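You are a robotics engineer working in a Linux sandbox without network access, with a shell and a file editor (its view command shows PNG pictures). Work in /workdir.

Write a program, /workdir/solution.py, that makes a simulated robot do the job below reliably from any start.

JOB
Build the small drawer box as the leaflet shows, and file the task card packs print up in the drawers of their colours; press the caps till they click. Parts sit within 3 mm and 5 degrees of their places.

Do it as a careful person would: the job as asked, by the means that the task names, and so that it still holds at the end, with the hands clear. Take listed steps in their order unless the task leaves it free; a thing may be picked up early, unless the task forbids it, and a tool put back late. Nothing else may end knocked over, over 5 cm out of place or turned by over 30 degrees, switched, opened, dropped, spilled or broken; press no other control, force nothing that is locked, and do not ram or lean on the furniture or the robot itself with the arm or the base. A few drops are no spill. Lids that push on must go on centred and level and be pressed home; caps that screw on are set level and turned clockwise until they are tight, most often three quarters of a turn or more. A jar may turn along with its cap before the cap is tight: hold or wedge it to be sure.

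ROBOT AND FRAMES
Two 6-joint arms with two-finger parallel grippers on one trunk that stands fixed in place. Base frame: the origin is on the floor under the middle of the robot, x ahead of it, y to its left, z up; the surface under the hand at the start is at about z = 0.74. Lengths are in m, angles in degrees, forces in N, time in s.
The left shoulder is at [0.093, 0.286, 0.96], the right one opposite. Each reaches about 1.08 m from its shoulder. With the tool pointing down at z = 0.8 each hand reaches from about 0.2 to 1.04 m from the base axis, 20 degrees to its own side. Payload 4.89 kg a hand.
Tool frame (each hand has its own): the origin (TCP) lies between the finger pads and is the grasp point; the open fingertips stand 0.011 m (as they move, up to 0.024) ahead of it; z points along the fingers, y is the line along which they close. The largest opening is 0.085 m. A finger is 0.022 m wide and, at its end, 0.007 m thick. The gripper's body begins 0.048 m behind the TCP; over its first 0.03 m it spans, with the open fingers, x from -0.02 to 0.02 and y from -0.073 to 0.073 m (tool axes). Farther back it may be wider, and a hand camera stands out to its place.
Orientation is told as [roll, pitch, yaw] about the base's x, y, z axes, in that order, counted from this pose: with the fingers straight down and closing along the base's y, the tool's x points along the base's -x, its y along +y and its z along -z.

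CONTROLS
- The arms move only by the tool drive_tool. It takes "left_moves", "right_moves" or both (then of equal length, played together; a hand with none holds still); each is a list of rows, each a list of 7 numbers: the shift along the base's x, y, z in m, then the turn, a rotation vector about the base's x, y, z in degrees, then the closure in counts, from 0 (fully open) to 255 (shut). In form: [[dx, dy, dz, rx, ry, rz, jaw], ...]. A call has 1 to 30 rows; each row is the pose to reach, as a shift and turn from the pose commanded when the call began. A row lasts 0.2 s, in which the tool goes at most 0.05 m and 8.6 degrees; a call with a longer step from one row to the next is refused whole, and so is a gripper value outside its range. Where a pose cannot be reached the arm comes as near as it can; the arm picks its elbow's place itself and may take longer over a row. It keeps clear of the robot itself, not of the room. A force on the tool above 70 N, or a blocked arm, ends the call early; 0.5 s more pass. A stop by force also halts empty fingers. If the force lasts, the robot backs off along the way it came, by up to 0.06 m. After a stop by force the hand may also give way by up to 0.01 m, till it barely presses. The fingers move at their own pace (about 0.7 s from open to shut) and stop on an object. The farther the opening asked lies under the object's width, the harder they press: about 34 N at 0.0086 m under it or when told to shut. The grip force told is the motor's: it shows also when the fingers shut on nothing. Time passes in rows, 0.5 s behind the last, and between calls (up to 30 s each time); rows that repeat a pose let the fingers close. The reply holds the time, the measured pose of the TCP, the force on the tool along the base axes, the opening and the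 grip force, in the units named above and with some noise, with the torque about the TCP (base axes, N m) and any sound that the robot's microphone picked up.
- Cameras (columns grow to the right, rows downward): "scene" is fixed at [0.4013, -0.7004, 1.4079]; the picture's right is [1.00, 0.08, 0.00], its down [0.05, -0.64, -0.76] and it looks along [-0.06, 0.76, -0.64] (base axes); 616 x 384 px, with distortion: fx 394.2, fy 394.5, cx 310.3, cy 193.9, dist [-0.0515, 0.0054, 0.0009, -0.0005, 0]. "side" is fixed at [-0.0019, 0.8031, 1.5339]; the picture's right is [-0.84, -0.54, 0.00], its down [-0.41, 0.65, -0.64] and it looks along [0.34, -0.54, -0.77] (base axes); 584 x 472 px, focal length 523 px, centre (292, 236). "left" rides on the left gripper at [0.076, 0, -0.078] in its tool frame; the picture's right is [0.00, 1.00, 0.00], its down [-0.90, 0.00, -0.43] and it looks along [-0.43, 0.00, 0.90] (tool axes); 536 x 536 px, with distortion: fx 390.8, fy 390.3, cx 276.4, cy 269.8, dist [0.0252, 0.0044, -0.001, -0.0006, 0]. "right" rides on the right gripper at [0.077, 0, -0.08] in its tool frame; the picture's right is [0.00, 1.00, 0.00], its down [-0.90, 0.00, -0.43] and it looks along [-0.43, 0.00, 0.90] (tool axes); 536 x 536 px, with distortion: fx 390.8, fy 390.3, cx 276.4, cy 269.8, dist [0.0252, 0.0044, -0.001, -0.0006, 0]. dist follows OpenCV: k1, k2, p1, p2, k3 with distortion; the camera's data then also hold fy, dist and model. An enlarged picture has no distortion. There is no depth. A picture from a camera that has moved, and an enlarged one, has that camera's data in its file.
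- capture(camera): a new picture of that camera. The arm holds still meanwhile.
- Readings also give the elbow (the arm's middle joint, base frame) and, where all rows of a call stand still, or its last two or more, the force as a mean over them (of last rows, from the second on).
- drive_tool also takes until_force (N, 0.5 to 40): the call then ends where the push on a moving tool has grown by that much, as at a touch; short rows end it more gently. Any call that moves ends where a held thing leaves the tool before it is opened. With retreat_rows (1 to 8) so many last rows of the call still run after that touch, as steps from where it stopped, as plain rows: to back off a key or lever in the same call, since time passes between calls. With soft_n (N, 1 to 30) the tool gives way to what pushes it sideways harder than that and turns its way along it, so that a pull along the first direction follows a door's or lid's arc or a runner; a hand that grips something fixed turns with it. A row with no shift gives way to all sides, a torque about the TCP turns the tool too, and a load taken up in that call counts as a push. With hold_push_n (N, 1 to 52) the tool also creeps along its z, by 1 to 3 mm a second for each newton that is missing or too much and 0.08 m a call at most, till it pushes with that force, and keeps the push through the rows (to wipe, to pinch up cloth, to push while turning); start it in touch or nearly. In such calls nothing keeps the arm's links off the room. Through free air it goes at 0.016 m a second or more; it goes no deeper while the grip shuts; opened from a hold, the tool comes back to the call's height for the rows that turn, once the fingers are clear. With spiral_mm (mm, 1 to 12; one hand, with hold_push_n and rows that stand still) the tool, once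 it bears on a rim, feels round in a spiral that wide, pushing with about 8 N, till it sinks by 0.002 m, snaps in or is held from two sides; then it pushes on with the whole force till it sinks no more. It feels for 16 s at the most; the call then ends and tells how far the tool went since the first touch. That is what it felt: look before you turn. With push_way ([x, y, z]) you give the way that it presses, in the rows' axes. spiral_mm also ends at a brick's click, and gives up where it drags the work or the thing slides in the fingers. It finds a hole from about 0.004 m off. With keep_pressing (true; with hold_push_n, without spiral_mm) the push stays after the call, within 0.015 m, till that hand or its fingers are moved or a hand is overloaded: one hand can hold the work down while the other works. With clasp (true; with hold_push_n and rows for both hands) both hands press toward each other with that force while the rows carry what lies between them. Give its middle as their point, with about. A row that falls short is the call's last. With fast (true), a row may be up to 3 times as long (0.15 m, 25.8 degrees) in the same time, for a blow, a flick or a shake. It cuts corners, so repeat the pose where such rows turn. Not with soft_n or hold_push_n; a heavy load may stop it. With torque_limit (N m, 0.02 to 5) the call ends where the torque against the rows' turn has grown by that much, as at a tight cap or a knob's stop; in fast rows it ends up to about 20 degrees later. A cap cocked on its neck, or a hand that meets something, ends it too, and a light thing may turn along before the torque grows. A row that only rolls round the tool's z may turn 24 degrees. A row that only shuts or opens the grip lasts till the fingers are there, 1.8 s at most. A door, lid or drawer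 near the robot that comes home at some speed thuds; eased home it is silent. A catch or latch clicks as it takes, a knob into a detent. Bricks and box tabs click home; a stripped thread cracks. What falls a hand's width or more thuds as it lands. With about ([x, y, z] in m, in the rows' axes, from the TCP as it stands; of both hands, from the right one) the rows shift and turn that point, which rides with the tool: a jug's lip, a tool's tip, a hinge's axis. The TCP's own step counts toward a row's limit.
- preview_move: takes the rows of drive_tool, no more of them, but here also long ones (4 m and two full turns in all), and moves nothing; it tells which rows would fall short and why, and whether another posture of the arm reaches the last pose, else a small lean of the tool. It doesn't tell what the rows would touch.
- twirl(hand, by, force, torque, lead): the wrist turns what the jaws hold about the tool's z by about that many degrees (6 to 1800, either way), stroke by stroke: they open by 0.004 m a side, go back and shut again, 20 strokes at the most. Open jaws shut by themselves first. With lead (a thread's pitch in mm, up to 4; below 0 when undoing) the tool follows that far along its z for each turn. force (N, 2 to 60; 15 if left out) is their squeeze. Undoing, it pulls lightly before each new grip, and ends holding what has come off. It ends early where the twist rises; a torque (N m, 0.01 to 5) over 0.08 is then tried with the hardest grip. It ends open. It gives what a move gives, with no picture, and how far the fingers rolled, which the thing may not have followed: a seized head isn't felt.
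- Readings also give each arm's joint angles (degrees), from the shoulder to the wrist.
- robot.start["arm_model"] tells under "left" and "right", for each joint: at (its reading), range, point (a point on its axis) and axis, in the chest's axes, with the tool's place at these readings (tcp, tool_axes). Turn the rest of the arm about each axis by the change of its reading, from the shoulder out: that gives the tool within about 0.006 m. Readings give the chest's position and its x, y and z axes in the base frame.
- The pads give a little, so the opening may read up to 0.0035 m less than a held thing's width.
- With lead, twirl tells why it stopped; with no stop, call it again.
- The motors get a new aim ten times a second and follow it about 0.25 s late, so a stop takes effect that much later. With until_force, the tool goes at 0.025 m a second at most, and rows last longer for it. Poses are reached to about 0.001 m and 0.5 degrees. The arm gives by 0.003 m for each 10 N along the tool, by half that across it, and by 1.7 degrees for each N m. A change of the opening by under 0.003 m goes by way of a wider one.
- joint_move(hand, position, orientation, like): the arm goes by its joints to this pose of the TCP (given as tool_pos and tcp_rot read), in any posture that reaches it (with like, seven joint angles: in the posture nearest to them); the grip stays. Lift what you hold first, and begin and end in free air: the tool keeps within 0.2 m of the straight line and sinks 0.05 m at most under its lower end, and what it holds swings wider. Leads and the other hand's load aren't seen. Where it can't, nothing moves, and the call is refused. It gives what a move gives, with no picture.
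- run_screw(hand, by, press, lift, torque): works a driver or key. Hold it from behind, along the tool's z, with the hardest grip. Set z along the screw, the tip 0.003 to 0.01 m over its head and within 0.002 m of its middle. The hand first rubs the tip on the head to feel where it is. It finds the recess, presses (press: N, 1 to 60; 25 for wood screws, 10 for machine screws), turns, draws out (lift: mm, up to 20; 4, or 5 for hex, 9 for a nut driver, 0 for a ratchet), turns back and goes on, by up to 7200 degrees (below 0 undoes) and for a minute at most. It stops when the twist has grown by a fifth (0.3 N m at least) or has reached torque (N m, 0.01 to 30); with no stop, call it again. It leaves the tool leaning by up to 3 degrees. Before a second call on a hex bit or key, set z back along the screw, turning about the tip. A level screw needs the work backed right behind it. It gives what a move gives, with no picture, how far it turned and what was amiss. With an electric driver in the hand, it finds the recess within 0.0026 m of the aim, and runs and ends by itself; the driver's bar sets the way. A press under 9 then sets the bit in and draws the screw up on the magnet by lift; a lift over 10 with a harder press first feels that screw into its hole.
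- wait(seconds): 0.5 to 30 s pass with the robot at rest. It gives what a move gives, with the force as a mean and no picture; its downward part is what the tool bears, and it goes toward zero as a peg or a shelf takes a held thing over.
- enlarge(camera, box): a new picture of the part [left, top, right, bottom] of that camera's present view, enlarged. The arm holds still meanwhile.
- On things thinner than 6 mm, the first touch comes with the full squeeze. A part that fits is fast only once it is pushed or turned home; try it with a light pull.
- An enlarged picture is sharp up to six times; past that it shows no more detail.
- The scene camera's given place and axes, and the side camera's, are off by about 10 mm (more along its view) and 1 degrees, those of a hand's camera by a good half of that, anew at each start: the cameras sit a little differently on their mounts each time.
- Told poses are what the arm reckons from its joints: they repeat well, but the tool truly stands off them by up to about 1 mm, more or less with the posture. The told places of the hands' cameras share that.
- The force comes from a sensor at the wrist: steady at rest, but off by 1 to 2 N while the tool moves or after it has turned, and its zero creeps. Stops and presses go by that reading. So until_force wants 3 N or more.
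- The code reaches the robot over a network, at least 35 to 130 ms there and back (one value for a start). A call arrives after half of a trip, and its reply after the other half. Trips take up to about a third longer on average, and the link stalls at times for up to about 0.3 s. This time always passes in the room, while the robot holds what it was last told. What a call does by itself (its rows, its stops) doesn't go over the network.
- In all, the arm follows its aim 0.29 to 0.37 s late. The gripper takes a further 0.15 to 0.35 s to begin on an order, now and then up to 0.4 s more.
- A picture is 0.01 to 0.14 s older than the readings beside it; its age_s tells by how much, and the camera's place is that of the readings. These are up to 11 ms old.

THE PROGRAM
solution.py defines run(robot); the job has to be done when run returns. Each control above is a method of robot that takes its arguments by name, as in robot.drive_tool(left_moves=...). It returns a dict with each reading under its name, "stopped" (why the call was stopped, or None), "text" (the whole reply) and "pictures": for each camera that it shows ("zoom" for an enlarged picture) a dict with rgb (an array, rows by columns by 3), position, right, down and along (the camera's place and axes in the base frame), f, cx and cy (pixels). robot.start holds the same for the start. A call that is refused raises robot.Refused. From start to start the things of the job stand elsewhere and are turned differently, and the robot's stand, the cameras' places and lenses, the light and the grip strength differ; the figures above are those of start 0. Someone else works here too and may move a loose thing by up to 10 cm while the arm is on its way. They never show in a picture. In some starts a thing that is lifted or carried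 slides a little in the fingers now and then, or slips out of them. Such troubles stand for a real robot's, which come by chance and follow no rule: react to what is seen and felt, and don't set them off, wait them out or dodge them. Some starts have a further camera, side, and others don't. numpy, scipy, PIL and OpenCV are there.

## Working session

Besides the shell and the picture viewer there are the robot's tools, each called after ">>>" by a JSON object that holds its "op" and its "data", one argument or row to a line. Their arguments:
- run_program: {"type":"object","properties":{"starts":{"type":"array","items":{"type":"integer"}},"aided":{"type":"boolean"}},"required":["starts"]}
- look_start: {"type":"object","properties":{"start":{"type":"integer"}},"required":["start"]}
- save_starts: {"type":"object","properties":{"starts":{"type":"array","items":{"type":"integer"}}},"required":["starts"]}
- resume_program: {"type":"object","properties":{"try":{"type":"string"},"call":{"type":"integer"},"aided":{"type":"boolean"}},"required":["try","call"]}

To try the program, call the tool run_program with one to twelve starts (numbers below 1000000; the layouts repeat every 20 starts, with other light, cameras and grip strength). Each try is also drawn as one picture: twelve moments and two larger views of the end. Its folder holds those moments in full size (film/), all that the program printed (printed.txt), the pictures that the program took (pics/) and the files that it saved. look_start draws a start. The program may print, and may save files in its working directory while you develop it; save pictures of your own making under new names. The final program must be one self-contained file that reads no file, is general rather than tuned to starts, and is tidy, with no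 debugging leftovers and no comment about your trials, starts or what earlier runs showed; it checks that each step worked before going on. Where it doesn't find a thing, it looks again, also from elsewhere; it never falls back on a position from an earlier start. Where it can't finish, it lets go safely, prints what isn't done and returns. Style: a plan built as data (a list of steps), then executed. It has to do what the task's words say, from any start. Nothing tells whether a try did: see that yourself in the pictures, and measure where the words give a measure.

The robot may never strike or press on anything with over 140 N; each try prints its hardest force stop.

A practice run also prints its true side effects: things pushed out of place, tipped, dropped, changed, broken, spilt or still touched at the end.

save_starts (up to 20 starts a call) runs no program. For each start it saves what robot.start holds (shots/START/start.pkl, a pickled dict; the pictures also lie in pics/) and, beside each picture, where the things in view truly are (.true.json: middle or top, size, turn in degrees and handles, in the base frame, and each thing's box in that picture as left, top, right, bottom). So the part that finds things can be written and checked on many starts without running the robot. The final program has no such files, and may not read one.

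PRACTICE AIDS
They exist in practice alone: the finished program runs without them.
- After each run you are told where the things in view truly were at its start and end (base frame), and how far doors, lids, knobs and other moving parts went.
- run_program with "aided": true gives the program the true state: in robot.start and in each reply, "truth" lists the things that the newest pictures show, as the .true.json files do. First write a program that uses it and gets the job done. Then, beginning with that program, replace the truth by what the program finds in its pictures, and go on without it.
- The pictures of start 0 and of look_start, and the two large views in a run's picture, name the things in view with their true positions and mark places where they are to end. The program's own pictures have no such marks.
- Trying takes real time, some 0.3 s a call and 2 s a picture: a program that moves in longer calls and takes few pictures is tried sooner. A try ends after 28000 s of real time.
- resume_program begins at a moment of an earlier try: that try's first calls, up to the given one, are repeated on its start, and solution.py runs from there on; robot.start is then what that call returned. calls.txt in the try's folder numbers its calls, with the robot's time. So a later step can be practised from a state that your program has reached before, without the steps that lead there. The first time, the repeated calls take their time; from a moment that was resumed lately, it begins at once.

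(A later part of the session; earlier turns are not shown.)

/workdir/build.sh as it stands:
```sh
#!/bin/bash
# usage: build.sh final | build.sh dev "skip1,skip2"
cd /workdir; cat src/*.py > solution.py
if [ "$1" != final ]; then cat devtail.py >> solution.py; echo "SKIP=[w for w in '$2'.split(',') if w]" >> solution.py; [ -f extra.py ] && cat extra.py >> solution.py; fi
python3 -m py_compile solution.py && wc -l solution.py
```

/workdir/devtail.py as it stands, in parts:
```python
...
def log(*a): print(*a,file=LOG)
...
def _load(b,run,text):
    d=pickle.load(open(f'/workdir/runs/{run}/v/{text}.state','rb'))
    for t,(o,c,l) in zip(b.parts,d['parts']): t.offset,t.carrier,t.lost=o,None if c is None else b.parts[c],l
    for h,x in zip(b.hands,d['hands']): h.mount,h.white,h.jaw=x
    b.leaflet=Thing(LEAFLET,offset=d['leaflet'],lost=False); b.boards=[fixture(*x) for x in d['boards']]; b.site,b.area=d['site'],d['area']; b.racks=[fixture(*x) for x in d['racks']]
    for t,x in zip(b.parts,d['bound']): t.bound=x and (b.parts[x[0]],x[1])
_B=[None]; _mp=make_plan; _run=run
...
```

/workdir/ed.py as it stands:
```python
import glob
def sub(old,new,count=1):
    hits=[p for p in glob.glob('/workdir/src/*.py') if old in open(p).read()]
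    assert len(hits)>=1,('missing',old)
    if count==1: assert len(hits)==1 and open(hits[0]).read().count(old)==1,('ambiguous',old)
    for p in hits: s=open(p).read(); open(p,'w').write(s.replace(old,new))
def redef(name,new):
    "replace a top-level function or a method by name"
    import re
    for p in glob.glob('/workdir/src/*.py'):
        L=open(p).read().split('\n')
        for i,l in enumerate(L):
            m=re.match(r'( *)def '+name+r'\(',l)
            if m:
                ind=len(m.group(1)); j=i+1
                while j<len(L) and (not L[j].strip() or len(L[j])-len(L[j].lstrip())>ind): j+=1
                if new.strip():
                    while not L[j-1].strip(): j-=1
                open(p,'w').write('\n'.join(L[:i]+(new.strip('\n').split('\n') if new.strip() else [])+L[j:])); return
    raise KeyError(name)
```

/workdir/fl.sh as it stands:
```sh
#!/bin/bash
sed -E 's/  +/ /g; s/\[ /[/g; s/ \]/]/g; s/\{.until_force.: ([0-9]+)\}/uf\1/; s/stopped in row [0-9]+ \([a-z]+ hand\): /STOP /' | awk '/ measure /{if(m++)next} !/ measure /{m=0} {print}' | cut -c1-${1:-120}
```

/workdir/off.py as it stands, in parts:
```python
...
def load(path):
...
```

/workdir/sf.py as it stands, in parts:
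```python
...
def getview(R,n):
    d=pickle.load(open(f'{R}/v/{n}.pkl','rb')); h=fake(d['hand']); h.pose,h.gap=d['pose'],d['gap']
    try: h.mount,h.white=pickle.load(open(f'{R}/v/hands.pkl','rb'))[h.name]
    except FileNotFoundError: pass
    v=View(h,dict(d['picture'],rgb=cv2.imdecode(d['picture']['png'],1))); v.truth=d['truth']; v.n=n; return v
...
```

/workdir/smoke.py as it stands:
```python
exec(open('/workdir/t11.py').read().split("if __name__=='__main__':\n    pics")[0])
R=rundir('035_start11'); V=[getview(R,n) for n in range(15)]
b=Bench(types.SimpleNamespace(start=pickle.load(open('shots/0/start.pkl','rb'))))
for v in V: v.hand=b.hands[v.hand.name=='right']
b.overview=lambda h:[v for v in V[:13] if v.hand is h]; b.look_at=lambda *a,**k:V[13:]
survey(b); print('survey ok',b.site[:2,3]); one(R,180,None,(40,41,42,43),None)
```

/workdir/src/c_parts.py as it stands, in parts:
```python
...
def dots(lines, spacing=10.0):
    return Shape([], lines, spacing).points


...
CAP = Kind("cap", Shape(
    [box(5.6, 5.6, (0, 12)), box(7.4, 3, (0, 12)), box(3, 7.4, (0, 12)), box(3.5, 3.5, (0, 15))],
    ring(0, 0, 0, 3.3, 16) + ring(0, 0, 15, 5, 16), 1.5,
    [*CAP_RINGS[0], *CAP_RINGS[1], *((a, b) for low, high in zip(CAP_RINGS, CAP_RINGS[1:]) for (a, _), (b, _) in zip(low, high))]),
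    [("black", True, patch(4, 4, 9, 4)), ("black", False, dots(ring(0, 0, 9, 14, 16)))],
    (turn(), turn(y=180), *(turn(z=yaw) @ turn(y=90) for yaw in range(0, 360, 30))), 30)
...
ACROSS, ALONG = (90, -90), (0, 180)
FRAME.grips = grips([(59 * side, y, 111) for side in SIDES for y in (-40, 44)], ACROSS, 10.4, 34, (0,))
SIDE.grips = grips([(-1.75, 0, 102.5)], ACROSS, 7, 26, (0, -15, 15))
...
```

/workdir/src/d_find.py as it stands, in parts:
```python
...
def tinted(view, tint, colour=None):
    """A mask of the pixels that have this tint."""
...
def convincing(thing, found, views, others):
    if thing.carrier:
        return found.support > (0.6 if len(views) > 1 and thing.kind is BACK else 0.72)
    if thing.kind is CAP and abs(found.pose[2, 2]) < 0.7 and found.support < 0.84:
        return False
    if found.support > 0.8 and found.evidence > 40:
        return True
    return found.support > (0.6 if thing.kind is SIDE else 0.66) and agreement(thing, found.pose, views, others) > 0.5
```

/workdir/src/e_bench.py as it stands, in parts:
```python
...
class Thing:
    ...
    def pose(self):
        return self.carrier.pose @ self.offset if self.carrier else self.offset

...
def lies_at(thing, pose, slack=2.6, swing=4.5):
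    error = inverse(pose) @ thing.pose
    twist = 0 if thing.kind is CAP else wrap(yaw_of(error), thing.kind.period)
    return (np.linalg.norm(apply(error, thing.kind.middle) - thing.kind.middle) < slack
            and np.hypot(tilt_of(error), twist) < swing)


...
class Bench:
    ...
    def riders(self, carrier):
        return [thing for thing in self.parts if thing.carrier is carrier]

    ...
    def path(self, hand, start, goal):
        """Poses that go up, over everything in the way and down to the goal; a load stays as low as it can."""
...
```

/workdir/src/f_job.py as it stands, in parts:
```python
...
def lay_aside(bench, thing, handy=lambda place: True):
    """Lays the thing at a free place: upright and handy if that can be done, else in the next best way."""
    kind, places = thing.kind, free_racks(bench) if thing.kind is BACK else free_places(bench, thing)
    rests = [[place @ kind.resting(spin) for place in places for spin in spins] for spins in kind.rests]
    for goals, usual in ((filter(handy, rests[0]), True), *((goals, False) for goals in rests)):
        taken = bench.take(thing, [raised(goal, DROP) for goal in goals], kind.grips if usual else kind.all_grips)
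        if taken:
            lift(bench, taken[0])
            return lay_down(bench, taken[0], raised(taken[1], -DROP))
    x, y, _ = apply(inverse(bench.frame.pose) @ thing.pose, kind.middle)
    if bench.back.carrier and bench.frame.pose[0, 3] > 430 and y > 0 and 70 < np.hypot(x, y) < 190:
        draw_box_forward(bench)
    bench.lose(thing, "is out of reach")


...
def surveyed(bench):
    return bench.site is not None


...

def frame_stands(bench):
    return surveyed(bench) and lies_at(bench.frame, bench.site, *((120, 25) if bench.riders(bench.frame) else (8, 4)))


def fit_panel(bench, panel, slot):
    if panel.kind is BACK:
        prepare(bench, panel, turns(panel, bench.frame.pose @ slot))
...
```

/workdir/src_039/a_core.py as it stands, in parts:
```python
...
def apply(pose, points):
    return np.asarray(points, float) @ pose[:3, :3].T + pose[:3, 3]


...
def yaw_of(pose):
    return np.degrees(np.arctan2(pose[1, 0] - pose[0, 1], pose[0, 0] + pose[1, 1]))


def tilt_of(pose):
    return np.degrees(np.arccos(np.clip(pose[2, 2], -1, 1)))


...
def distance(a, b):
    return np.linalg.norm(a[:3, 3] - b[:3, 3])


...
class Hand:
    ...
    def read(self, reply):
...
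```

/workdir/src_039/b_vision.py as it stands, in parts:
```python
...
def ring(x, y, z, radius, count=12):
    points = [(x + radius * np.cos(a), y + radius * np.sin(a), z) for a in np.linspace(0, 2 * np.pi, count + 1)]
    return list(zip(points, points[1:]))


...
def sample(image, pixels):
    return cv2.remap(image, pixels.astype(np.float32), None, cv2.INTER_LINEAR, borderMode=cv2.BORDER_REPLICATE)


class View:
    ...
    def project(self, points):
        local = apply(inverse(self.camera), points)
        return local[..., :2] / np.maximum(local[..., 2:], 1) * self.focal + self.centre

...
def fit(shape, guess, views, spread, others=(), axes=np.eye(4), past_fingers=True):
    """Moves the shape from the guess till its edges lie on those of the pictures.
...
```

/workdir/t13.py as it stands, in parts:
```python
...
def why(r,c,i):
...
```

```bash
cd /workdir; ./build.sh dev ""; grep -n " cap " runs/039_start22/log.txt | sed -n 1,14p | ./fl.sh 140; cat > /tmp/c.py <<'E'
exec(open('/workdir/t11.py').read().split("if __name__=='__main__':\n    pics")[0])
import glob
for R in sorted(glob.glob('/workdir/runs/03[5789]_start*')):
    L=open(R+'/log.txt').read(); out=[]
    for m in re.finditer(r'fit(\d+) (spot|refine) id cap s=([\d.]+)',L):
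        if float(m[3])<.7: continue
        try: d=pickle.load(open(f'{R}/v/f{m[1]}.pkl','rb')); V=[getview(R,n) for n in d['views']]
        except Exception: continue
        c=apply(d['pose'],CAP.middle); pts=dots(ring(*c,14.5,32),2)
        sh=np.mean([sample(np.float32(tinted(v,'black')*v.open_area),v.project(pts)[None]).mean() for v in V])
        if sh>.04 or c[1]<-450 or float(m[3])<.85: out.append(f"({c[0]:.0f},{c[1]:.0f},{c[2]-740:.0f}) t{tilt_of(d['pose']):.0f} {'far' if d['views'][0]<15 else 'near'} s{m[3]} b{sh:.2f}")
    print(R[-11:],' | '.join(out[:9]),flush=True)
E
timeout 550 python3 /tmp/c.py
```

```text
2201 solution.py
44: fit69 spot id cap s=0.95 n=296 d=[0.4 -0.4 4. 0.4 0.2 -0.] at [321.1 478.3 747.] tilt 0
45: fit84 spot id cap s=0.88 n=217 d=[-1.2 -1.1 -1.7 -0.3 0.3 -0.] at [550.2 537.9 741.3] tilt 0
46: fit99 spot id cap s=0.90 n=324 d=[-0.5 0.1 -3.3 0.1 -0.3 0.] at [564.9 210.8 739.7] tilt 0
47: fit114 spot id cap s=0.63 n=216 d=[0.1 -0.9 -3.6 0.2 -0.6 0.] at [367.1 65.9 739.4] tilt 1
48: fit135 spot id cap s=0.85 n=71 d=[-2.7 -6.6 6.4 -87.7 20.9 -0.] at [572.2 -568.4 749.4] tilt 90
49: fit152 spot id cap s=0.56 n=44 d=[6.5 4.3 6.3 32.5 -83.9 0.] at [152. -562.5 749.3] tilt 90
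50: fit163 spot id cap s=0.70 n=186 d=[4.6 -10.2 6.7 -75. -49.2 -0.] at [722.9 -438.7 749.7] tilt 90
51: fit188 spot id cap s=0.80 n=68 d=[3.7 4.7 6.5 88.1 -17. 0.] at [675.3 -615.9 749.5] tilt 90
52: fit192 spot id cap s=0.62 n=123 d=[-3.3 -4.4 1.8 -83.7 33.1 -0.] at [772.1 -438.5 744.8] tilt 90
55: fit204 spot id cap s=0.78 n=112 d=[1.9 5.4 -1.2 0.9 0.1 -0.] at [572.9 -569.6 743.7] tilt 89
822:STEP press on cap 1 t=1615 cpu=131 call=767
826: fit500 close_look id cap s=0.98 n=89 d=[-0.2 -0.3 0.7 0.1 -0. -0.] at [321.2 477.9 746.7] tilt 0
830: fit515 stays cap v[156] s=0.88 n=74 d=[0.6 -0.3 -0.1 -0.1 -0.1 0.6] at [321.8 477.9 745.9]
835: fit516 measure cap v[157] s=0.80 n=32 d=[0.4 -0. 0.6 -0.1 -0.1 -0.] at [548.2 32.3 913.1]
035_start10 (672,-561,5) t90 far s0.85 b0.25 | (319,-78,10) t90 far s0.88 b0.10 | (672,-576,5) t90 far s0.73 b0.27 | (534,538,6) t90 far s0.83 b0.02
035_start11 (553,340,8) t0 far s0.89 b0.08 | (572,-609,9) t90 far s0.85 b0.18 | (240,85,5) t90 far s0.93 b0.08 | (572,-624,10) t90 far s0.78 b0.24
/035_start4 (572,-462,5) t90 far s0.83 b0.17
/035_start6 (592,46,9) t0 far s0.92 b0.05 | (410,253,13) t1 far s0.94 b0.10 | (603,287,8) t0 far s0.92 b0.07 | (393,565,9) t90 far s0.70 b0.11 | (623,-510,8) t0 far s0.70 b0.14 | (278,391,10) t1 far s0.84 b0.06 | (339,-308,6) t90 far s0.73 b0.09
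/035_start7 (572,-511,7) t90 far s0.81 b0.19 | (572,-525,8) t90 far s0.73 b0.27 | (216,192,13) t90 far s0.76 b0.02 | (683,-614,11) t0 far s0.80 b0.28
/035_start9 (354,472,7) t0 far s0.93 b0.05 | (671,-608,10) t90 far s0.75 b0.19 | (821,-489,7) t90 far s0.73 b0.25 | (672,-622,9) t90 far s0.83 b0.25
/037_start0 (493,573,8) t0 far s0.90 b0.05 | (358,123,8) t1 far s0.92 b0.04 | (267,503,6) t90 far s0.75 b0.04 | (571,-511,5) t90 far s0.81 b0.23
/037_start1 (711,-537,12) t90 far s0.77 b0.19 | (573,-659,10) t90 far s0.72 b0.19 | (739,-538,12) t90 far s0.70 b0.25 | (571,-672,10) t90 far s0.82 b0.22 | (761,-538,11) t90 far s0.73 b0.23 | (507,110,15) t180 near s0.81 b0.03 | (507,110,15) t180 near s0.81 b0.03 | (507,110,14) t175 near s0.80 b0.03
037_start12 
037_start13 (722,493,5) t0 far s0.86 b0.05 | (373,233,6) t90 far s0.83 b0.04 | (290,513,9) t90 far s0.71 b0.09 | (622,-511,6) t90 far s0.82 b0.21 | (729,-639,10) t90 far s0.86 b0.09 | (622,-525,7) t90 far s0.72 b0.29 | (373,233,7) t90 near s0.99 b0.04 | (714,549,7) t90 near s0.84 b0.00 | (373,233,7) t90 near s0.82 b0.03
037_start14 
037_start15 
037_start16 (622,-560,7) t90 far s0.78 b0.21 | (621,-573,9) t90 far s0.71 b0.23
037_start17 
037_start19 
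/037_start2 (572,-571,11) t90 far s0.83 b0.23 | (683,-621,13) t90 far s0.71 b0.46 | (683,-658,10) t90 far s0.79 b0.21
/037_start3 
/037_start8 (722,-460,6) t90 far s0.76 b0.26 | (722,-474,5) t90 far s0.70 b0.31
038_start12 (572,-607,9) t90 far s0.86 b0.17 | (572,-623,9) t90 far s0.82 b0.24
038_start13 (722,493,7) t1 far s0.86 b0.04 | (373,234,7) t91 far s0.87 b0.06 | (294,516,4) t90 far s0.82 b0.05 | (729,-637,10) t90 far s0.83 b0.11 | (622,-510,6) t90 far s0.79 b0.22 | (622,-525,6) t90 far s0.73 b0.28
038_start14 (623,-657,11) t90 far s0.87 b0.19 | (622,-673,9) t90 far s0.81 b0.25 | (727,-679,12) t90 far s0.81 b0.31
038_start15 (313,476,7) t89 far s0.83 b0.13 | (624,-608,10) t90 far s0.77 b0.18 | (624,-623,9) t90 far s0.81 b0.25 | (314,475,7) t89 near s0.99 b0.06
038_start16 (733,-436,9) t180 far s0.70 b0.16 | (622,-560,7) t90 far s0.81 b0.23
038_start17 (453,519,8) t1 far s0.78 b0.08 | (622,-560,6) t90 far s0.83 b0.22 | (622,-576,6) t90 far s0.74 b0.24
038_start18 (723,-462,4) t91 far s0.75 b0.25 | (723,-476,4) t90 far s0.70 b0.29 | (722,-461,5) t90 near s0.72 b0.07 | (371,492,18) t90 near s0.76 b0.35
/038_start4 (269,-258,9) t90 far s0.70 b0.05 | (572,-462,5) t90 far s0.80 b0.16
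039_start17 (454,519,5) t90 far s0.89 b0.06 | (263,502,8) t0 far s0.92 b0.04 | (622,-560,7) t90 far s0.82 b0.23 | (740,-660,11) t90 far s0.73 b0.17 | (455,519,7) t90 near s0.94 b0.09 | (454,519,5) t97 near s0.86 b0.05 | (452,519,5) t95 near s0.90 b0.06
039_start18 (722,-461,6) t90 far s0.74 b0.26 | (722,-460,3) t90 near s0.72 b0.06 | (722,-462,6) t90 near s0.79 b0.25
039_start19 (727,-681,10) t90 far s0.79 b0.07 | (623,-659,11) t90 far s0.82 b0.19 | (622,-674,9) t90 far s0.80 b0.25
039_start20 (494,573,9) t0 far s0.90 b0.05 | (358,123,8) t1 far s0.91 b0.04 | (573,-510,7) t90 far s0.82 b0.20 | (684,-614,12) t90 far s0.78 b0.24
039_start21 (720,-536,8) t90 far s0.81 b0.18 | (498,-712,13) t90 far s0.85 b0.00 | (572,-659,10) t90 far s0.85 b0.22 | (827,-696,8) t90 far s0.73 b0.12
039_start22 (572,-561,9) t90 far s0.85 b0.18 | (730,-437,10) t90 far s0.70 b0.24 | (683,-617,10) t90 far s0.80 b0.34 | (573,-562,4) t89 near s0.78 b0.24 | (572,-562,6) t90 near s0.76 b0.22 | (572,-562,4) t90 near s0.74 b0.27 | (572,-562,5) t90 near s0.74 b0.20 | (572,-561,3) t90 near s0.77 b0.22 | (572,-562,6) t90 near s0.72 b0.19
039_start32 (391,166,11) t1 near s0.72 b0.00 | (572,-611,9) t90 near s0.80 b0.20 | (683,-674,9) t90 near s0.82 b0.31
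039_start35 (313,475,8) t89 far s0.86 b0.15 | (621,-610,11) t90 far s0.75 b0.16 | (622,-623,10) t90 far s0.74 b0.24 | (314,476,8) t89 near s1.00 b0.06 | (313,476,7) t91 near s0.88 b0.06 | (313,476,8) t90 near s0.99 b0.06 | (313,477,8) t92 near s0.99 b0.04 | (175,129,10) t90 near s0.75 b0.18 | (264,486,8) t90 near s0.82 b0.05
```

```bash
cd /workdir; cat > /tmp/e.py <<'E'
import sys; sys.path.insert(0,'/workdir')
from ed import *
sub('''    if thing.kind is CAP and abs(found.pose[2, 2]) < 0.7 and found.support < 0.84:
        return False
''','''    if thing.kind is CAP and abs(found.pose[2, 2]) < 0.7 and views:
        # The end of a black plug looks much like a cap on its side, but more black adjoins it.
        around = dots(ring(*apply(found.pose, CAP.middle), 14.5, 32))[None]
        black = [sample(np.float32(tinted(view, "black") * view.open_area), view.project(around)) for view in views]
        return found.support - np.mean(black) > 0.71
''')
E
python3 /tmp/e.py; python3 - <<'E'
s=open('/workdir/devtail.py').read()
s=s.replace("    for t,x in zip(b.parts,d['bound']):","    for t in b.caps: t.fast=bool(t.carrier)\n    for t,x in zip(b.parts,d['bound']):")
open('/workdir/devtail.py','w').write(s)
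E
echo "RESUME=('039_start17',721)" > extra.py; ./build.sh dev ""
```

```text
2206 solution.py
```

>>> {"op": "resume_program", "data": {
  "try": "039_start17",
  "call": 721,
  "aided": true
}}

```text
start 17: the program ran to its end; ended at 1393 s after 105 calls; force stops 0; side effects: none; picture: runs/043_start17/film.png
truly, at the start (base frame, m): drawer box frame middle [0.514, 0.05, 0.818], turned -87.0 degrees; side panel middle [0.535, -0.074, 0.81], turned -90.0 degrees; side panel middle [0.535, -0.154, 0.81], turned -90.0 degrees; back panel middle [0.535, -0.112, 0.81], turned -90.0 degrees; green card drawer middle [0.482, 0.277, 0.76], turned -89.0 degrees; green task card pack middle [0.286, -0.25, 0.755], turned 173.0 degrees; green task card pack middle [0.42, -0.157, 0.755], turned -88.0 degrees; yellow card drawer middle [0.319, 0.371, 0.76], turned 9.0 degrees; yellow task card pack middle [0.3, 0.013, 0.749], turned -61.0 degrees; yellow task card pack middle [0.42, -0.309, 0.755], turned -88.0 degrees; pink card drawer middle [0.479, 0.427, 0.76], turned -89.0 degrees; pink task card pack middle [0.409, -0.419, 0.749], turned 29.0 degrees; pink task card pack middle [0.278, -0.159, 0.755], turned 114.0 degrees; blue card drawer middle [0.346, 0.204, 0.76], turned 113.0 degrees; blue task card pack middle [0.318, -0.354, 0.754], turned 28.0 degrees; blue task card pack middle [0.377, -0.245, 0.755], turned -106.0 degrees
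truly, at the end (base frame, m): drawer box frame middle [0.471, 0.07, 0.818], turned -90.0 degrees; side panel middle [0.472, 0.124, 0.816], turned -90.0 degrees; side panel middle [0.471, 0.015, 0.816], turned 90.0 degrees; back panel middle [0.518, 0.07, 0.816], turned 0.0 degrees; green card drawer middle [0.464, 0.069, 0.766], turned -90.0 degrees; green task card pack middle [0.473, 0.095, 0.765], turned -91.0 degrees; green task card pack middle [0.473, 0.044, 0.765], turned -92.0 degrees; yellow card drawer middle [0.464, 0.069, 0.799], turned -91.0 degrees; yellow task card pack middle [0.47, 0.045, 0.798], turned -91.0 degrees; yellow task card pack middle [0.472, 0.095, 0.798], turned -90.0 degrees; pink card drawer middle [0.464, 0.07, 0.832], turned -90.0 degrees; pink task card pack middle [0.471, 0.045, 0.831], turned -91.0 degrees; blue card drawer middle [0.464, 0.069, 0.865], turned -90.0 degrees; blue task card pack middle [0.474, 0.045, 0.864], turned -91.0 degrees; box top middle [0.472, 0.069, 0.896], turned 90.0 degrees; corner cap middle [0.513, 0.011, 0.894], turned -43.0 degrees
While trying to set cap 3 on its pin: the cap is not where it was seen.
While trying to set cap 4 on its pin: the cap is out of reach.
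The box is built and the packs are filed.
```

```bash
cd /workdir; grep -v "route\|PREVIEW\|feel_in" runs/043_start17/log.txt | ./fl.sh 130 | head -100; echo "RESUME=('039_start20',235)" > extra.py; ./build.sh dev "green,yellow,pink,blue,plate,cap"
```

```text
STEP set cap 3 on its pin t=0 cpu=2 call=2
 fit7 close_look id cap s=1.00 n=63 d=[-6.9 -0.1 5.3 -0.5 88.7 0.] at [453.8 512.1 747.3] tilt 90
 FAIL set cap 3 on its pin : Setback('the cap is not where it was seen') ['set_cap:1993', 'fetch:1651', 'lay_aside:1633', '_tk:220
STEP find what has moved t=22 cpu=11 call=6
 TRACE 19 v[1, 2, 3, 4] cap
 fit23 refine id cap s=0.89 n=292 d=[-4.9 -2.9 8. -68.4 66.5 0.] at [454.2 511.8 747.4] tilt 90
 TRACED cap True at [453.3 519.3 747.4] tilt 90 truth []
STEP set cap 3 on its pin t=44 cpu=15 call=18
 fit31 close_look id cap s=0.99 n=93 d=[0.2 0.2 0.1 1. -0.6 0.] at [454. 511.9 747.8] tilt 90
 #23 approach l [451.9 532.2 832.4] F[-0.1 -1. -3.3] g28.1 
 #24 approach l [450.8 532.3 792.8] F[-0.3 -0.9 -3.] g28.1 
 #25 approach l [452.2 532.6 767.1] F[0. 0.3 -0.8] g28.1 uf8 
 fit46 stays cap v[6] s=0.96 n=88 d=[0.8 -0.2 0.4 -0.2 -0. 0.] at [453.7 512.3 747.1]
 #27 take l [452.2 532.6 767.1] F[0.2 0.2 -0.8] g15.7 
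 RESCUE cap tilt 90 -> 0 tool 30 -> 60 gap 16
 #28 lift l [452.1 532.6 797.7] F[-0.2 0.2 -1.2] g15.7 
 fit47 measure cap v[7] s=1.00 n=52 d=[-0.9 0.2 -0.1 -0.8 0.5 -0.] at [476.3 7.1 927.4]
 fit54 aim frame v[8] s=0.91 n=39 d=[-0.4 -0.3 -0. 0. 0. -0.1] at [513.5 69.3 739.9]
 #39 set_cap l [454.5 20.8 908.6] F[1. -0.4 2.] g15.7 uf14 STOP the force on the tool changed by as much as was asked; the 
 #40 release l [454.7 20.7 907.9] F[1.1 0.3 0.9] g29.2 
 #41 rise l [453.6 19.2 972.6] F[0.1 0. -1.1] g29.5 
 #42 rise l [453.7 19.2 972.6] F[0. 0.3 -1.] g85.1 
 fit55 check_seated cap v[9] s=0.96 n=74 d=[0.3 0.3 0.4 -0. -0.3 0.] at [470.5 11.3 888.2]
 SEAT set cap 3 on its pin [58.4 -42.2 148.4 0.2 -0.2 90.]
STEP press cap 3 till it clicks t=112 cpu=17 call=43
 fit56 press_cap cap v[10] s=0.98 n=83 d=[-0.6 0. 1.3 -0. 0.2 0.] at [469.9 11.4 889.5]
 #48 press_cap l [470.3 11.2 998.3] F[1.9 2.2 0.] g0.0 
 #49 press_cap l [470.1 11.6 934.4] F[1.7 2.1 0.4] g0.0 
 #50 press_cap l [470. 11.1 925.7] F[0.2 0.1 1.] g0.0 uf15 STOP the force on the tool changed by as much as was asked; the {'heard
 #51 rise l [469.7 11.4 990.5] F[0.4 0.1 -0.4] g0.0 
 #52 rise l [469.7 11.4 990.5] F[0.7 0.3 -0.6] g85.1 
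 SEAT press cap 3 till it clicks [58.4 -42.9 149.6 0. -0.1 90.]
STEP set cap 4 on its pin t=132 cpu=17 call=52
 #56 draw_box_forward l [591.3 68.3 922.7] F[0.9 0.6 -1.5] g56.3 
 #57 draw_box_forward l [591.5 68.4 812.4] F[0. 0. 0.5] g56.3 uf8 
 #58 draw_box_forward l [542.7 69.1 813.3] F[-0.5 0.3 -0.6] g56.3 uf12 STOP the force on the tool changed by as much as was asked;
 #59 draw_box_forward l [558.7 68.5 812.1] F[-0.2 0.1 -0.8] g56.3 
 #60 rise l [558.7 68.4 877.2] F[-0.6 0.2 -0.4] g56.3 
 #61 rise l [558.7 68.3 877.1] F[-0.5 0.1 -0.7] g85.1 
 fit57 sweep frame x1 s=0.88 n=505 d=[1. -3.5 -0.8 0.1 -0.2 0.2] at [471.3 68.8 739.]
 FAIL set cap 4 on its pin : Setback('the cap is out of reach') ['set_cap:1993', 'fetch:1651', 'lay_aside:1640', 'lose:1460']
STEP find what has moved t=209 cpu=42 call=67
 TRACE 20 v[13, 14, 15, 16] cap
 fit59 refine id cap s=0.92 n=315 d=[-5.3 -0.2 7.1 -2.5 84.9 -0.] at [610.5 60.8 739.6] tilt 0
 TRACED cap True at [610.5 60.8 747.1] tilt 0 truth []
STEP set cap 4 on its pin t=229 cpu=45 call=79
 fit74 close_look id cap s=0.97 n=86 d=[0.3 0.2 0.3 -0.1 -0. 0.] at [610. 60.8 740.3] tilt 0
 #84 approach l [610.2 60.4 833.2] F[-0.9 -1.6 -2.3] g31.7 
 #85 approach l [610. 60.9 790.6] F[-0.4 -2.1 -1.9] g31.7 
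 #86 approach l [609.7 60.9 768.1] F[-0.6 -0.1 -0.3] g31.7 uf8 
 fit88 stays cap v[18] s=0.77 n=65 d=[0.1 -0.5 -0.7 0. 0.1 0.5] at [610.3 61.2 739.3]
 #88 take l [609.8 60.8 768.1] F[-0.3 -0.2 -0.2] g15.7 
 #89 lift l [609.8 61. 797.9] F[0.1 0.3 -0.6] g15.7 
 fit89 measure cap v[19] s=1.00 n=44 d=[0. 0.4 0.8 -0.2 0.1 -0.] at [441.2 121. 916.8]
 fit96 aim frame v[20] s=0.87 n=396 d=[-0.1 0.1 -0.1 0. -0. 0.1] at [471.3 69. 739.9]
 #99 set_cap l [429.1 128.6 915.2] F[0.1 -0.2 0.7] g15.7 uf14 STOP the force on the tool changed by as much as was asked; the {'he
 #100 release l [429.9 127.7 915.2] F[-0.1 0.5 -0.5] g29.5 
 #101 rise l [429.3 128.1 980.7] F[-0.3 -0.3 -0.8] g29.5 
 #102 rise l [429.3 128. 980.8] F[-0.4 -0.1 -0.9] g84.8 
 fit97 check_seated cap v[21] s=1.00 n=88 d=[0.1 0.6 0.5 -0.1 0. -0.] at [428.6 128.5 888.4]
 SEAT set cap 4 on its pin [-59.1 -43. 148.5 -0.1 -0.2 150.]
STEP take the hands away t=285 cpu=47 call=103
END t=294 cpu=47 pics=22 {'capture': (14, 18), 'preview_move': (23, 38), 'drive_tool': (58, 183), 'enlarge': (10, 10)}
2206 solution.py
```

>>> {"op": "resume_program", "data": {
  "try": "039_start20",
  "call": 235,
  "aided": true
}}

```text
start 20: the program ran to its end; ended at 757 s after 136 calls; force stops 0; side effects: none; picture: runs/044_start20/film.png
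truly, at the start (base frame, m): drawer box frame middle [0.465, 0.111, 0.818], turned -79.0 degrees; side panel middle [0.485, -0.024, 0.81], turned -90.0 degrees; side panel middle [0.485, -0.104, 0.81], turned -90.0 degrees; back panel middle [0.485, -0.062, 0.81], turned -90.0 degrees; green card drawer middle [0.459, 0.341, 0.76], turned -52.0 degrees; green task card pack middle [0.36, -0.317, 0.752], turned -93.0 degrees; green task card pack middle [0.317, -0.106, 0.755], turned -67.0 degrees; yellow card drawer middle [0.26, 0.545, 0.76], turned 12.0 degrees; yellow task card pack middle [0.275, -0.031, 0.755], turned -92.0 degrees; yellow task card pack middle [0.37, -0.259, 0.755], turned -88.0 degrees; pink card drawer middle [0.416, 0.48, 0.76], turned -90.0 degrees; pink task card pack middle [0.248, -0.242, 0.755], turned -159.0 degrees; pink task card pack middle [0.295, 0.045, 0.752], turned 127.0 degrees; blue card drawer middle [0.289, 0.359, 0.76], turned 86.0 degrees; blue task card pack middle [0.243, 0.19, 0.749], turned 143.0 degrees; blue task card pack middle [0.37, -0.183, 0.755], turned -88.0 degrees
truly, at the end (base frame, m): drawer box frame middle [0.42, 0.151, 0.818], turned -90.0 degrees; side panel middle [0.419, 0.097, 0.816], turned 90.0 degrees; side panel middle [0.507, 0.072, 0.77], turned -50.0 degrees; back panel middle [0.467, 0.152, 0.816], turned 0.0 degrees; green card drawer middle [0.459, 0.341, 0.76], turned -52.0 degrees; green task card pack middle [0.36, -0.317, 0.752], turned -93.0 degrees; green task card pack middle [0.317, -0.106, 0.755], turned -67.0 degrees; yellow card drawer middle [0.26, 0.545, 0.76], turned 12.0 degrees; yellow task card pack middle [0.275, -0.031, 0.755], turned -92.0 degrees; yellow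 task card pack middle [0.37, -0.259, 0.755], turned -88.0 degrees; pink card drawer middle [0.416, 0.48, 0.76], turned -90.0 degrees; pink task card pack middle [0.248, -0.242, 0.755], turned -159.0 degrees; pink task card pack middle [0.295, 0.045, 0.752], turned 127.0 degrees; blue card drawer middle [0.289, 0.359, 0.76], turned 86.0 degrees; blue task card pack middle [0.605, 0.511, 0.749], turned -82.0 degrees; blue task card pack middle [0.37, -0.183, 0.755], turned -88.0 degrees
While trying to slide in the left side panel: the side panel is out of reach.
While trying to slide in the left side panel: the side panel is out of reach.
While trying to slide in the left side panel: the side panel is out of reach.
While trying to slide in the left side panel: the side panel is out of reach.
While trying to slide in the left side panel: the side panel is out of reach.
While trying to slide in the left side panel: the side panel is out of reach.
While trying to slide in the left side panel: the side panel is out of reach.
While trying to slide in the left side panel: the side panel is out of reach.
While trying to slide in the left side panel: the side panel is out of reach.
While trying to slide in the left side panel: the side panel is out of reach.
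While trying to slide in the left side panel: the side panel is out of reach.
Not done: slide in the left side panel.
```

```bash
cd /workdir; grep "STEP\|TRACED\|draw_box\|PREVIEW" runs/044_start20/log.txt | ./fl.sh 150 | head -20; python3 - <<'E'
exec(open('/workdir/t13.py').read().split("if __name__=='__main__':\n    for a")[0])
import re
c=[int(x) for x in re.findall(r'STEP slide in the left.*call=(\d+)',open('runs/044_start20/log.txt').read())][2]
b,t=why('044_start20',c,4)
print([ (np.round(x.pose[:2,3]),x.kind.bounds[1],round(yaw_of(x.pose))) for x in b.boards], b.leaflet.pose.round(2), [np.round(r.pose[:2,3]) for r in b.racks])
E
S=400 python3 sf.py 044_start20 v6 v7 v8 v9
```

```text
STEP slide in the left side panel t=0 cpu=1 call=2
STEP find what has moved t=3 cpu=4 call=2
 TRACED side panel True at [507.5 71.7 769.4] tilt 90 truth [([0.507, 0.072, 0.77], 90)]
STEP slide in the left side panel t=28 cpu=11 call=14
STEP find what has moved t=30 cpu=13 call=14
 TRACED side panel True at [507.1 71.5 769.6] tilt 90 truth [([0.507, 0.072, 0.77], 90)]
STEP slide in the left side panel t=69 cpu=33 call=26
STEP find what has moved t=71 cpu=34 call=26
 TRACED side panel True at [507.2 71.4 769.4] tilt 90 truth [([0.507, 0.072, 0.77], 90)]
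STEP slide in the left side panel t=118 cpu=52 call=38
STEP find what has moved t=119 cpu=54 call=38
 TRACED side panel True at [507.2 71.4 769.5] tilt 90 truth [([0.507, 0.072, 0.77], 90)]
STEP slide in the left side panel t=160 cpu=74 call=50
STEP find what has moved t=161 cpu=75 call=50
 TRACED side panel True at [507.4 71.3 769.7] tilt 90 truth [([0.507, 0.072, 0.77], 90)]
STEP slide in the left side panel t=196 cpu=89 call=62
STEP find what has moved t=198 cpu=91 call=62
 TRACED side panel True at [507.3 71.3 770.] tilt 90 truth [([0.507, 0.072, 0.77], 90)]
STEP slide in the left side panel t=240 cpu=114 call=74
STEP find what has moved t=243 cpu=117 call=74
044_start20 side panel [456.  32. 767.   1.  96.  62.] places [[629.0, -113.0], [653.0, -124.0], [653.0, -148.0]] grips 314
   {'frame': 44, 'reach': 41, 'table': 73, 'leaflet': 2}
  ways 0  ways 0  2s
[(array([ 390., -145.]), array([156., 165.,   5.]), 90), (array([386., 404.]), array([155., 155.,   5.]), 0)] [[ -0.05   0.5   -0.86 577.28]
 [ -1.    -0.02   0.04 201.55]
 [  0.     0.87   0.5  740.  ]
 [  0.     0.     0.     1.  ]] [array([486., -60.]), array([485., -22.]), array([ 486., -102.])]
```

View /workdir/v/a.jpg

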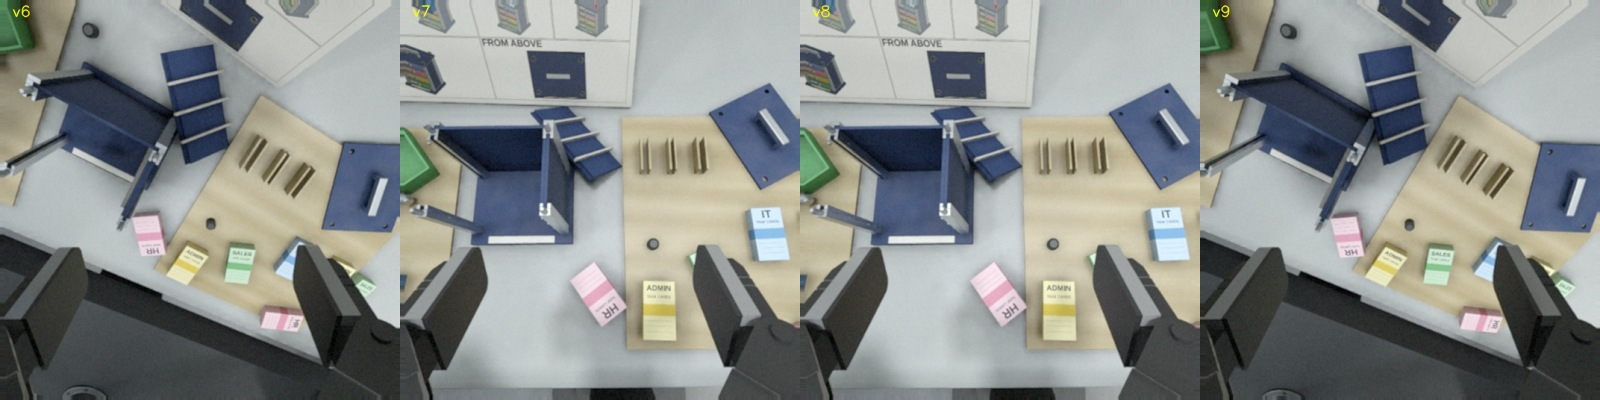

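```bash
cd /workdir; cat > /tmp/e.py <<'E'
import sys; sys.path.insert(0,'/workdir')
from ed import *
redef('frame_stands','''
def frame_stands(bench):
    """Whether the frame is near enough to its site, which matters most before the panels and before the drawers."""
    leeway = {0: (8, 4), 3: (25, 10)}.get(len(bench.riders(bench.frame)), (150, 25))
    return surveyed(bench) and lies_at(bench.frame, bench.site, *leeway)
''')
sub("bench.frame.pose[0, 3] > 430 and","distance(bench.frame.pose, bench.site) < 70 and")
sub("(59 * side, y, 111)","(59 * side, y, 112.5)")
E
python3 /tmp/e.py; : > extra.py; ./build.sh dev ""; python3 smoke.py; python3 mock.py 5 | tail -3
```

```text
2207 solution.py
survey ok [454.03  24.94]
035_start11 180 side panel True 3s err [   1. -180.   -0.] tilt 18 0.47/1787 c15 e12 | 0.87/1785 c1 e1
5 1 ['pink pack'] [517.58  95.66] rows 3875 cpu 22
```

```bash
cd /workdir; cat mock.py | head -40
```

```text
exec(open('off.py').read())
import traceback
class R:
    class Refused(Exception): pass
    def __init__(s): s.start=pickle.load(open('shots/0/start.pkl','rb')); s.st=dict(s.start); s.rows=0
    def preview_move(s,**k): return {'text':''}
    def drive_tool(s,**k):
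        n='left' if 'left_moves' in k else 'right'; rows=np.array(k[n+'_moves']); r=rows[-1]; s.rows+=len(rows)
        assert np.linalg.norm(np.diff(np.vstack([[0,0,0],rows[:,:3]]),axis=0),axis=1).max()<=0.05
        Rs=Rotation.from_rotvec(np.vstack([[0,0,0],rows[:,3:6]]),degrees=True); assert np.degrees((Rs[1:]*Rs[:-1].inv()).magnitude()).max()<=8.6
        s.st[n+'_tool_pos']=np.array(s.st[n+'_tool_pos'])+r[:3]
        s.st[n+'_tcp_rot']=(Rs[-1]*Rotation.from_euler('xyz',s.st[n+'_tcp_rot'],degrees=True)).as_euler('xyz',degrees=True)
        g=np.interp(r[6],[0,60,130,200,255],[85.3,65.2,42.3,18.4,0])
        if r[6]==255:
            g=s.st[n+'_finger_gap']*1000; f=sys._getframe(1)
            while f and not isinstance(f.f_locals.get('grip'),Grip): f=f.f_back
            if f: g=f.f_locals['grip'].width-1
        s.st[n+'_finger_gap']=g/1000; s.st['heard']='snap' if k.get('until_force')==14 else None; return s.st
def state(s):
    r=R(); b=Bench(r); d=pickle.load(open(f'st/{s}.pkl','rb'))
    for t,p in zip(b.parts,d['parts']): t.put(p)
    fx=[fixture(*f) for f in d['fix']]; b.leaflet,b.boards=fx[0],fx[1:]
    b.area=table_area(b); return r,b
Hand.look=lambda s,p=None: types.SimpleNamespace(hand=s)
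_la=lay_aside
def lay_aside(b,t,*a): ASIDE.append(t.name); _la(b,t,*a)
Bench.confirm=lambda b,t,*a,**k: setattr(t,"lost",False) or True
Bench.check_load=lambda *a,**k: True
fit=lambda shape,guess,*a,**k: Fit(guess,1.0)
def plan_view(b,S=.4):
    im=np.full((int(760*S),int(1320*S),3),200,'u1'); P=lambda p: np.int32(np.c_[700-p[:,1],920-p[:,0]]*S)
    col={'green':(0,160,0),'yellow':(0,210,240),'pink':(160,100,240),'blue':(230,140,40),None:(70,20,20)}
    for t in b.boards: cv2.fillConvexPoly(im,cv2.convexHull(P(t.hull())),(140,180,210))
    L=apply(b.leaflet.pose,patch(b.leaflet.kind.bounds[:,0],b.leaflet.kind.bounds[:,1],0,5)); cv2.fillConvexPoly(im,cv2.convexHull(P(L[L[:,2]>740])),(255,255,255))
    cv2.polylines(im,[P(b.area[:,0])],True,(90,90,90))
    for t in b.parts: cv2.fillConvexPoly(im,cv2.convexHull(P(t.hull())),col[t.colour])
    if b.site is not None: cv2.polylines(im,[cv2.convexHull(P(apply(b.site,corners(LANE.bounds))))],True,(0,0,255))
    return im
if __name__=='__main__':
    ims=[]
```

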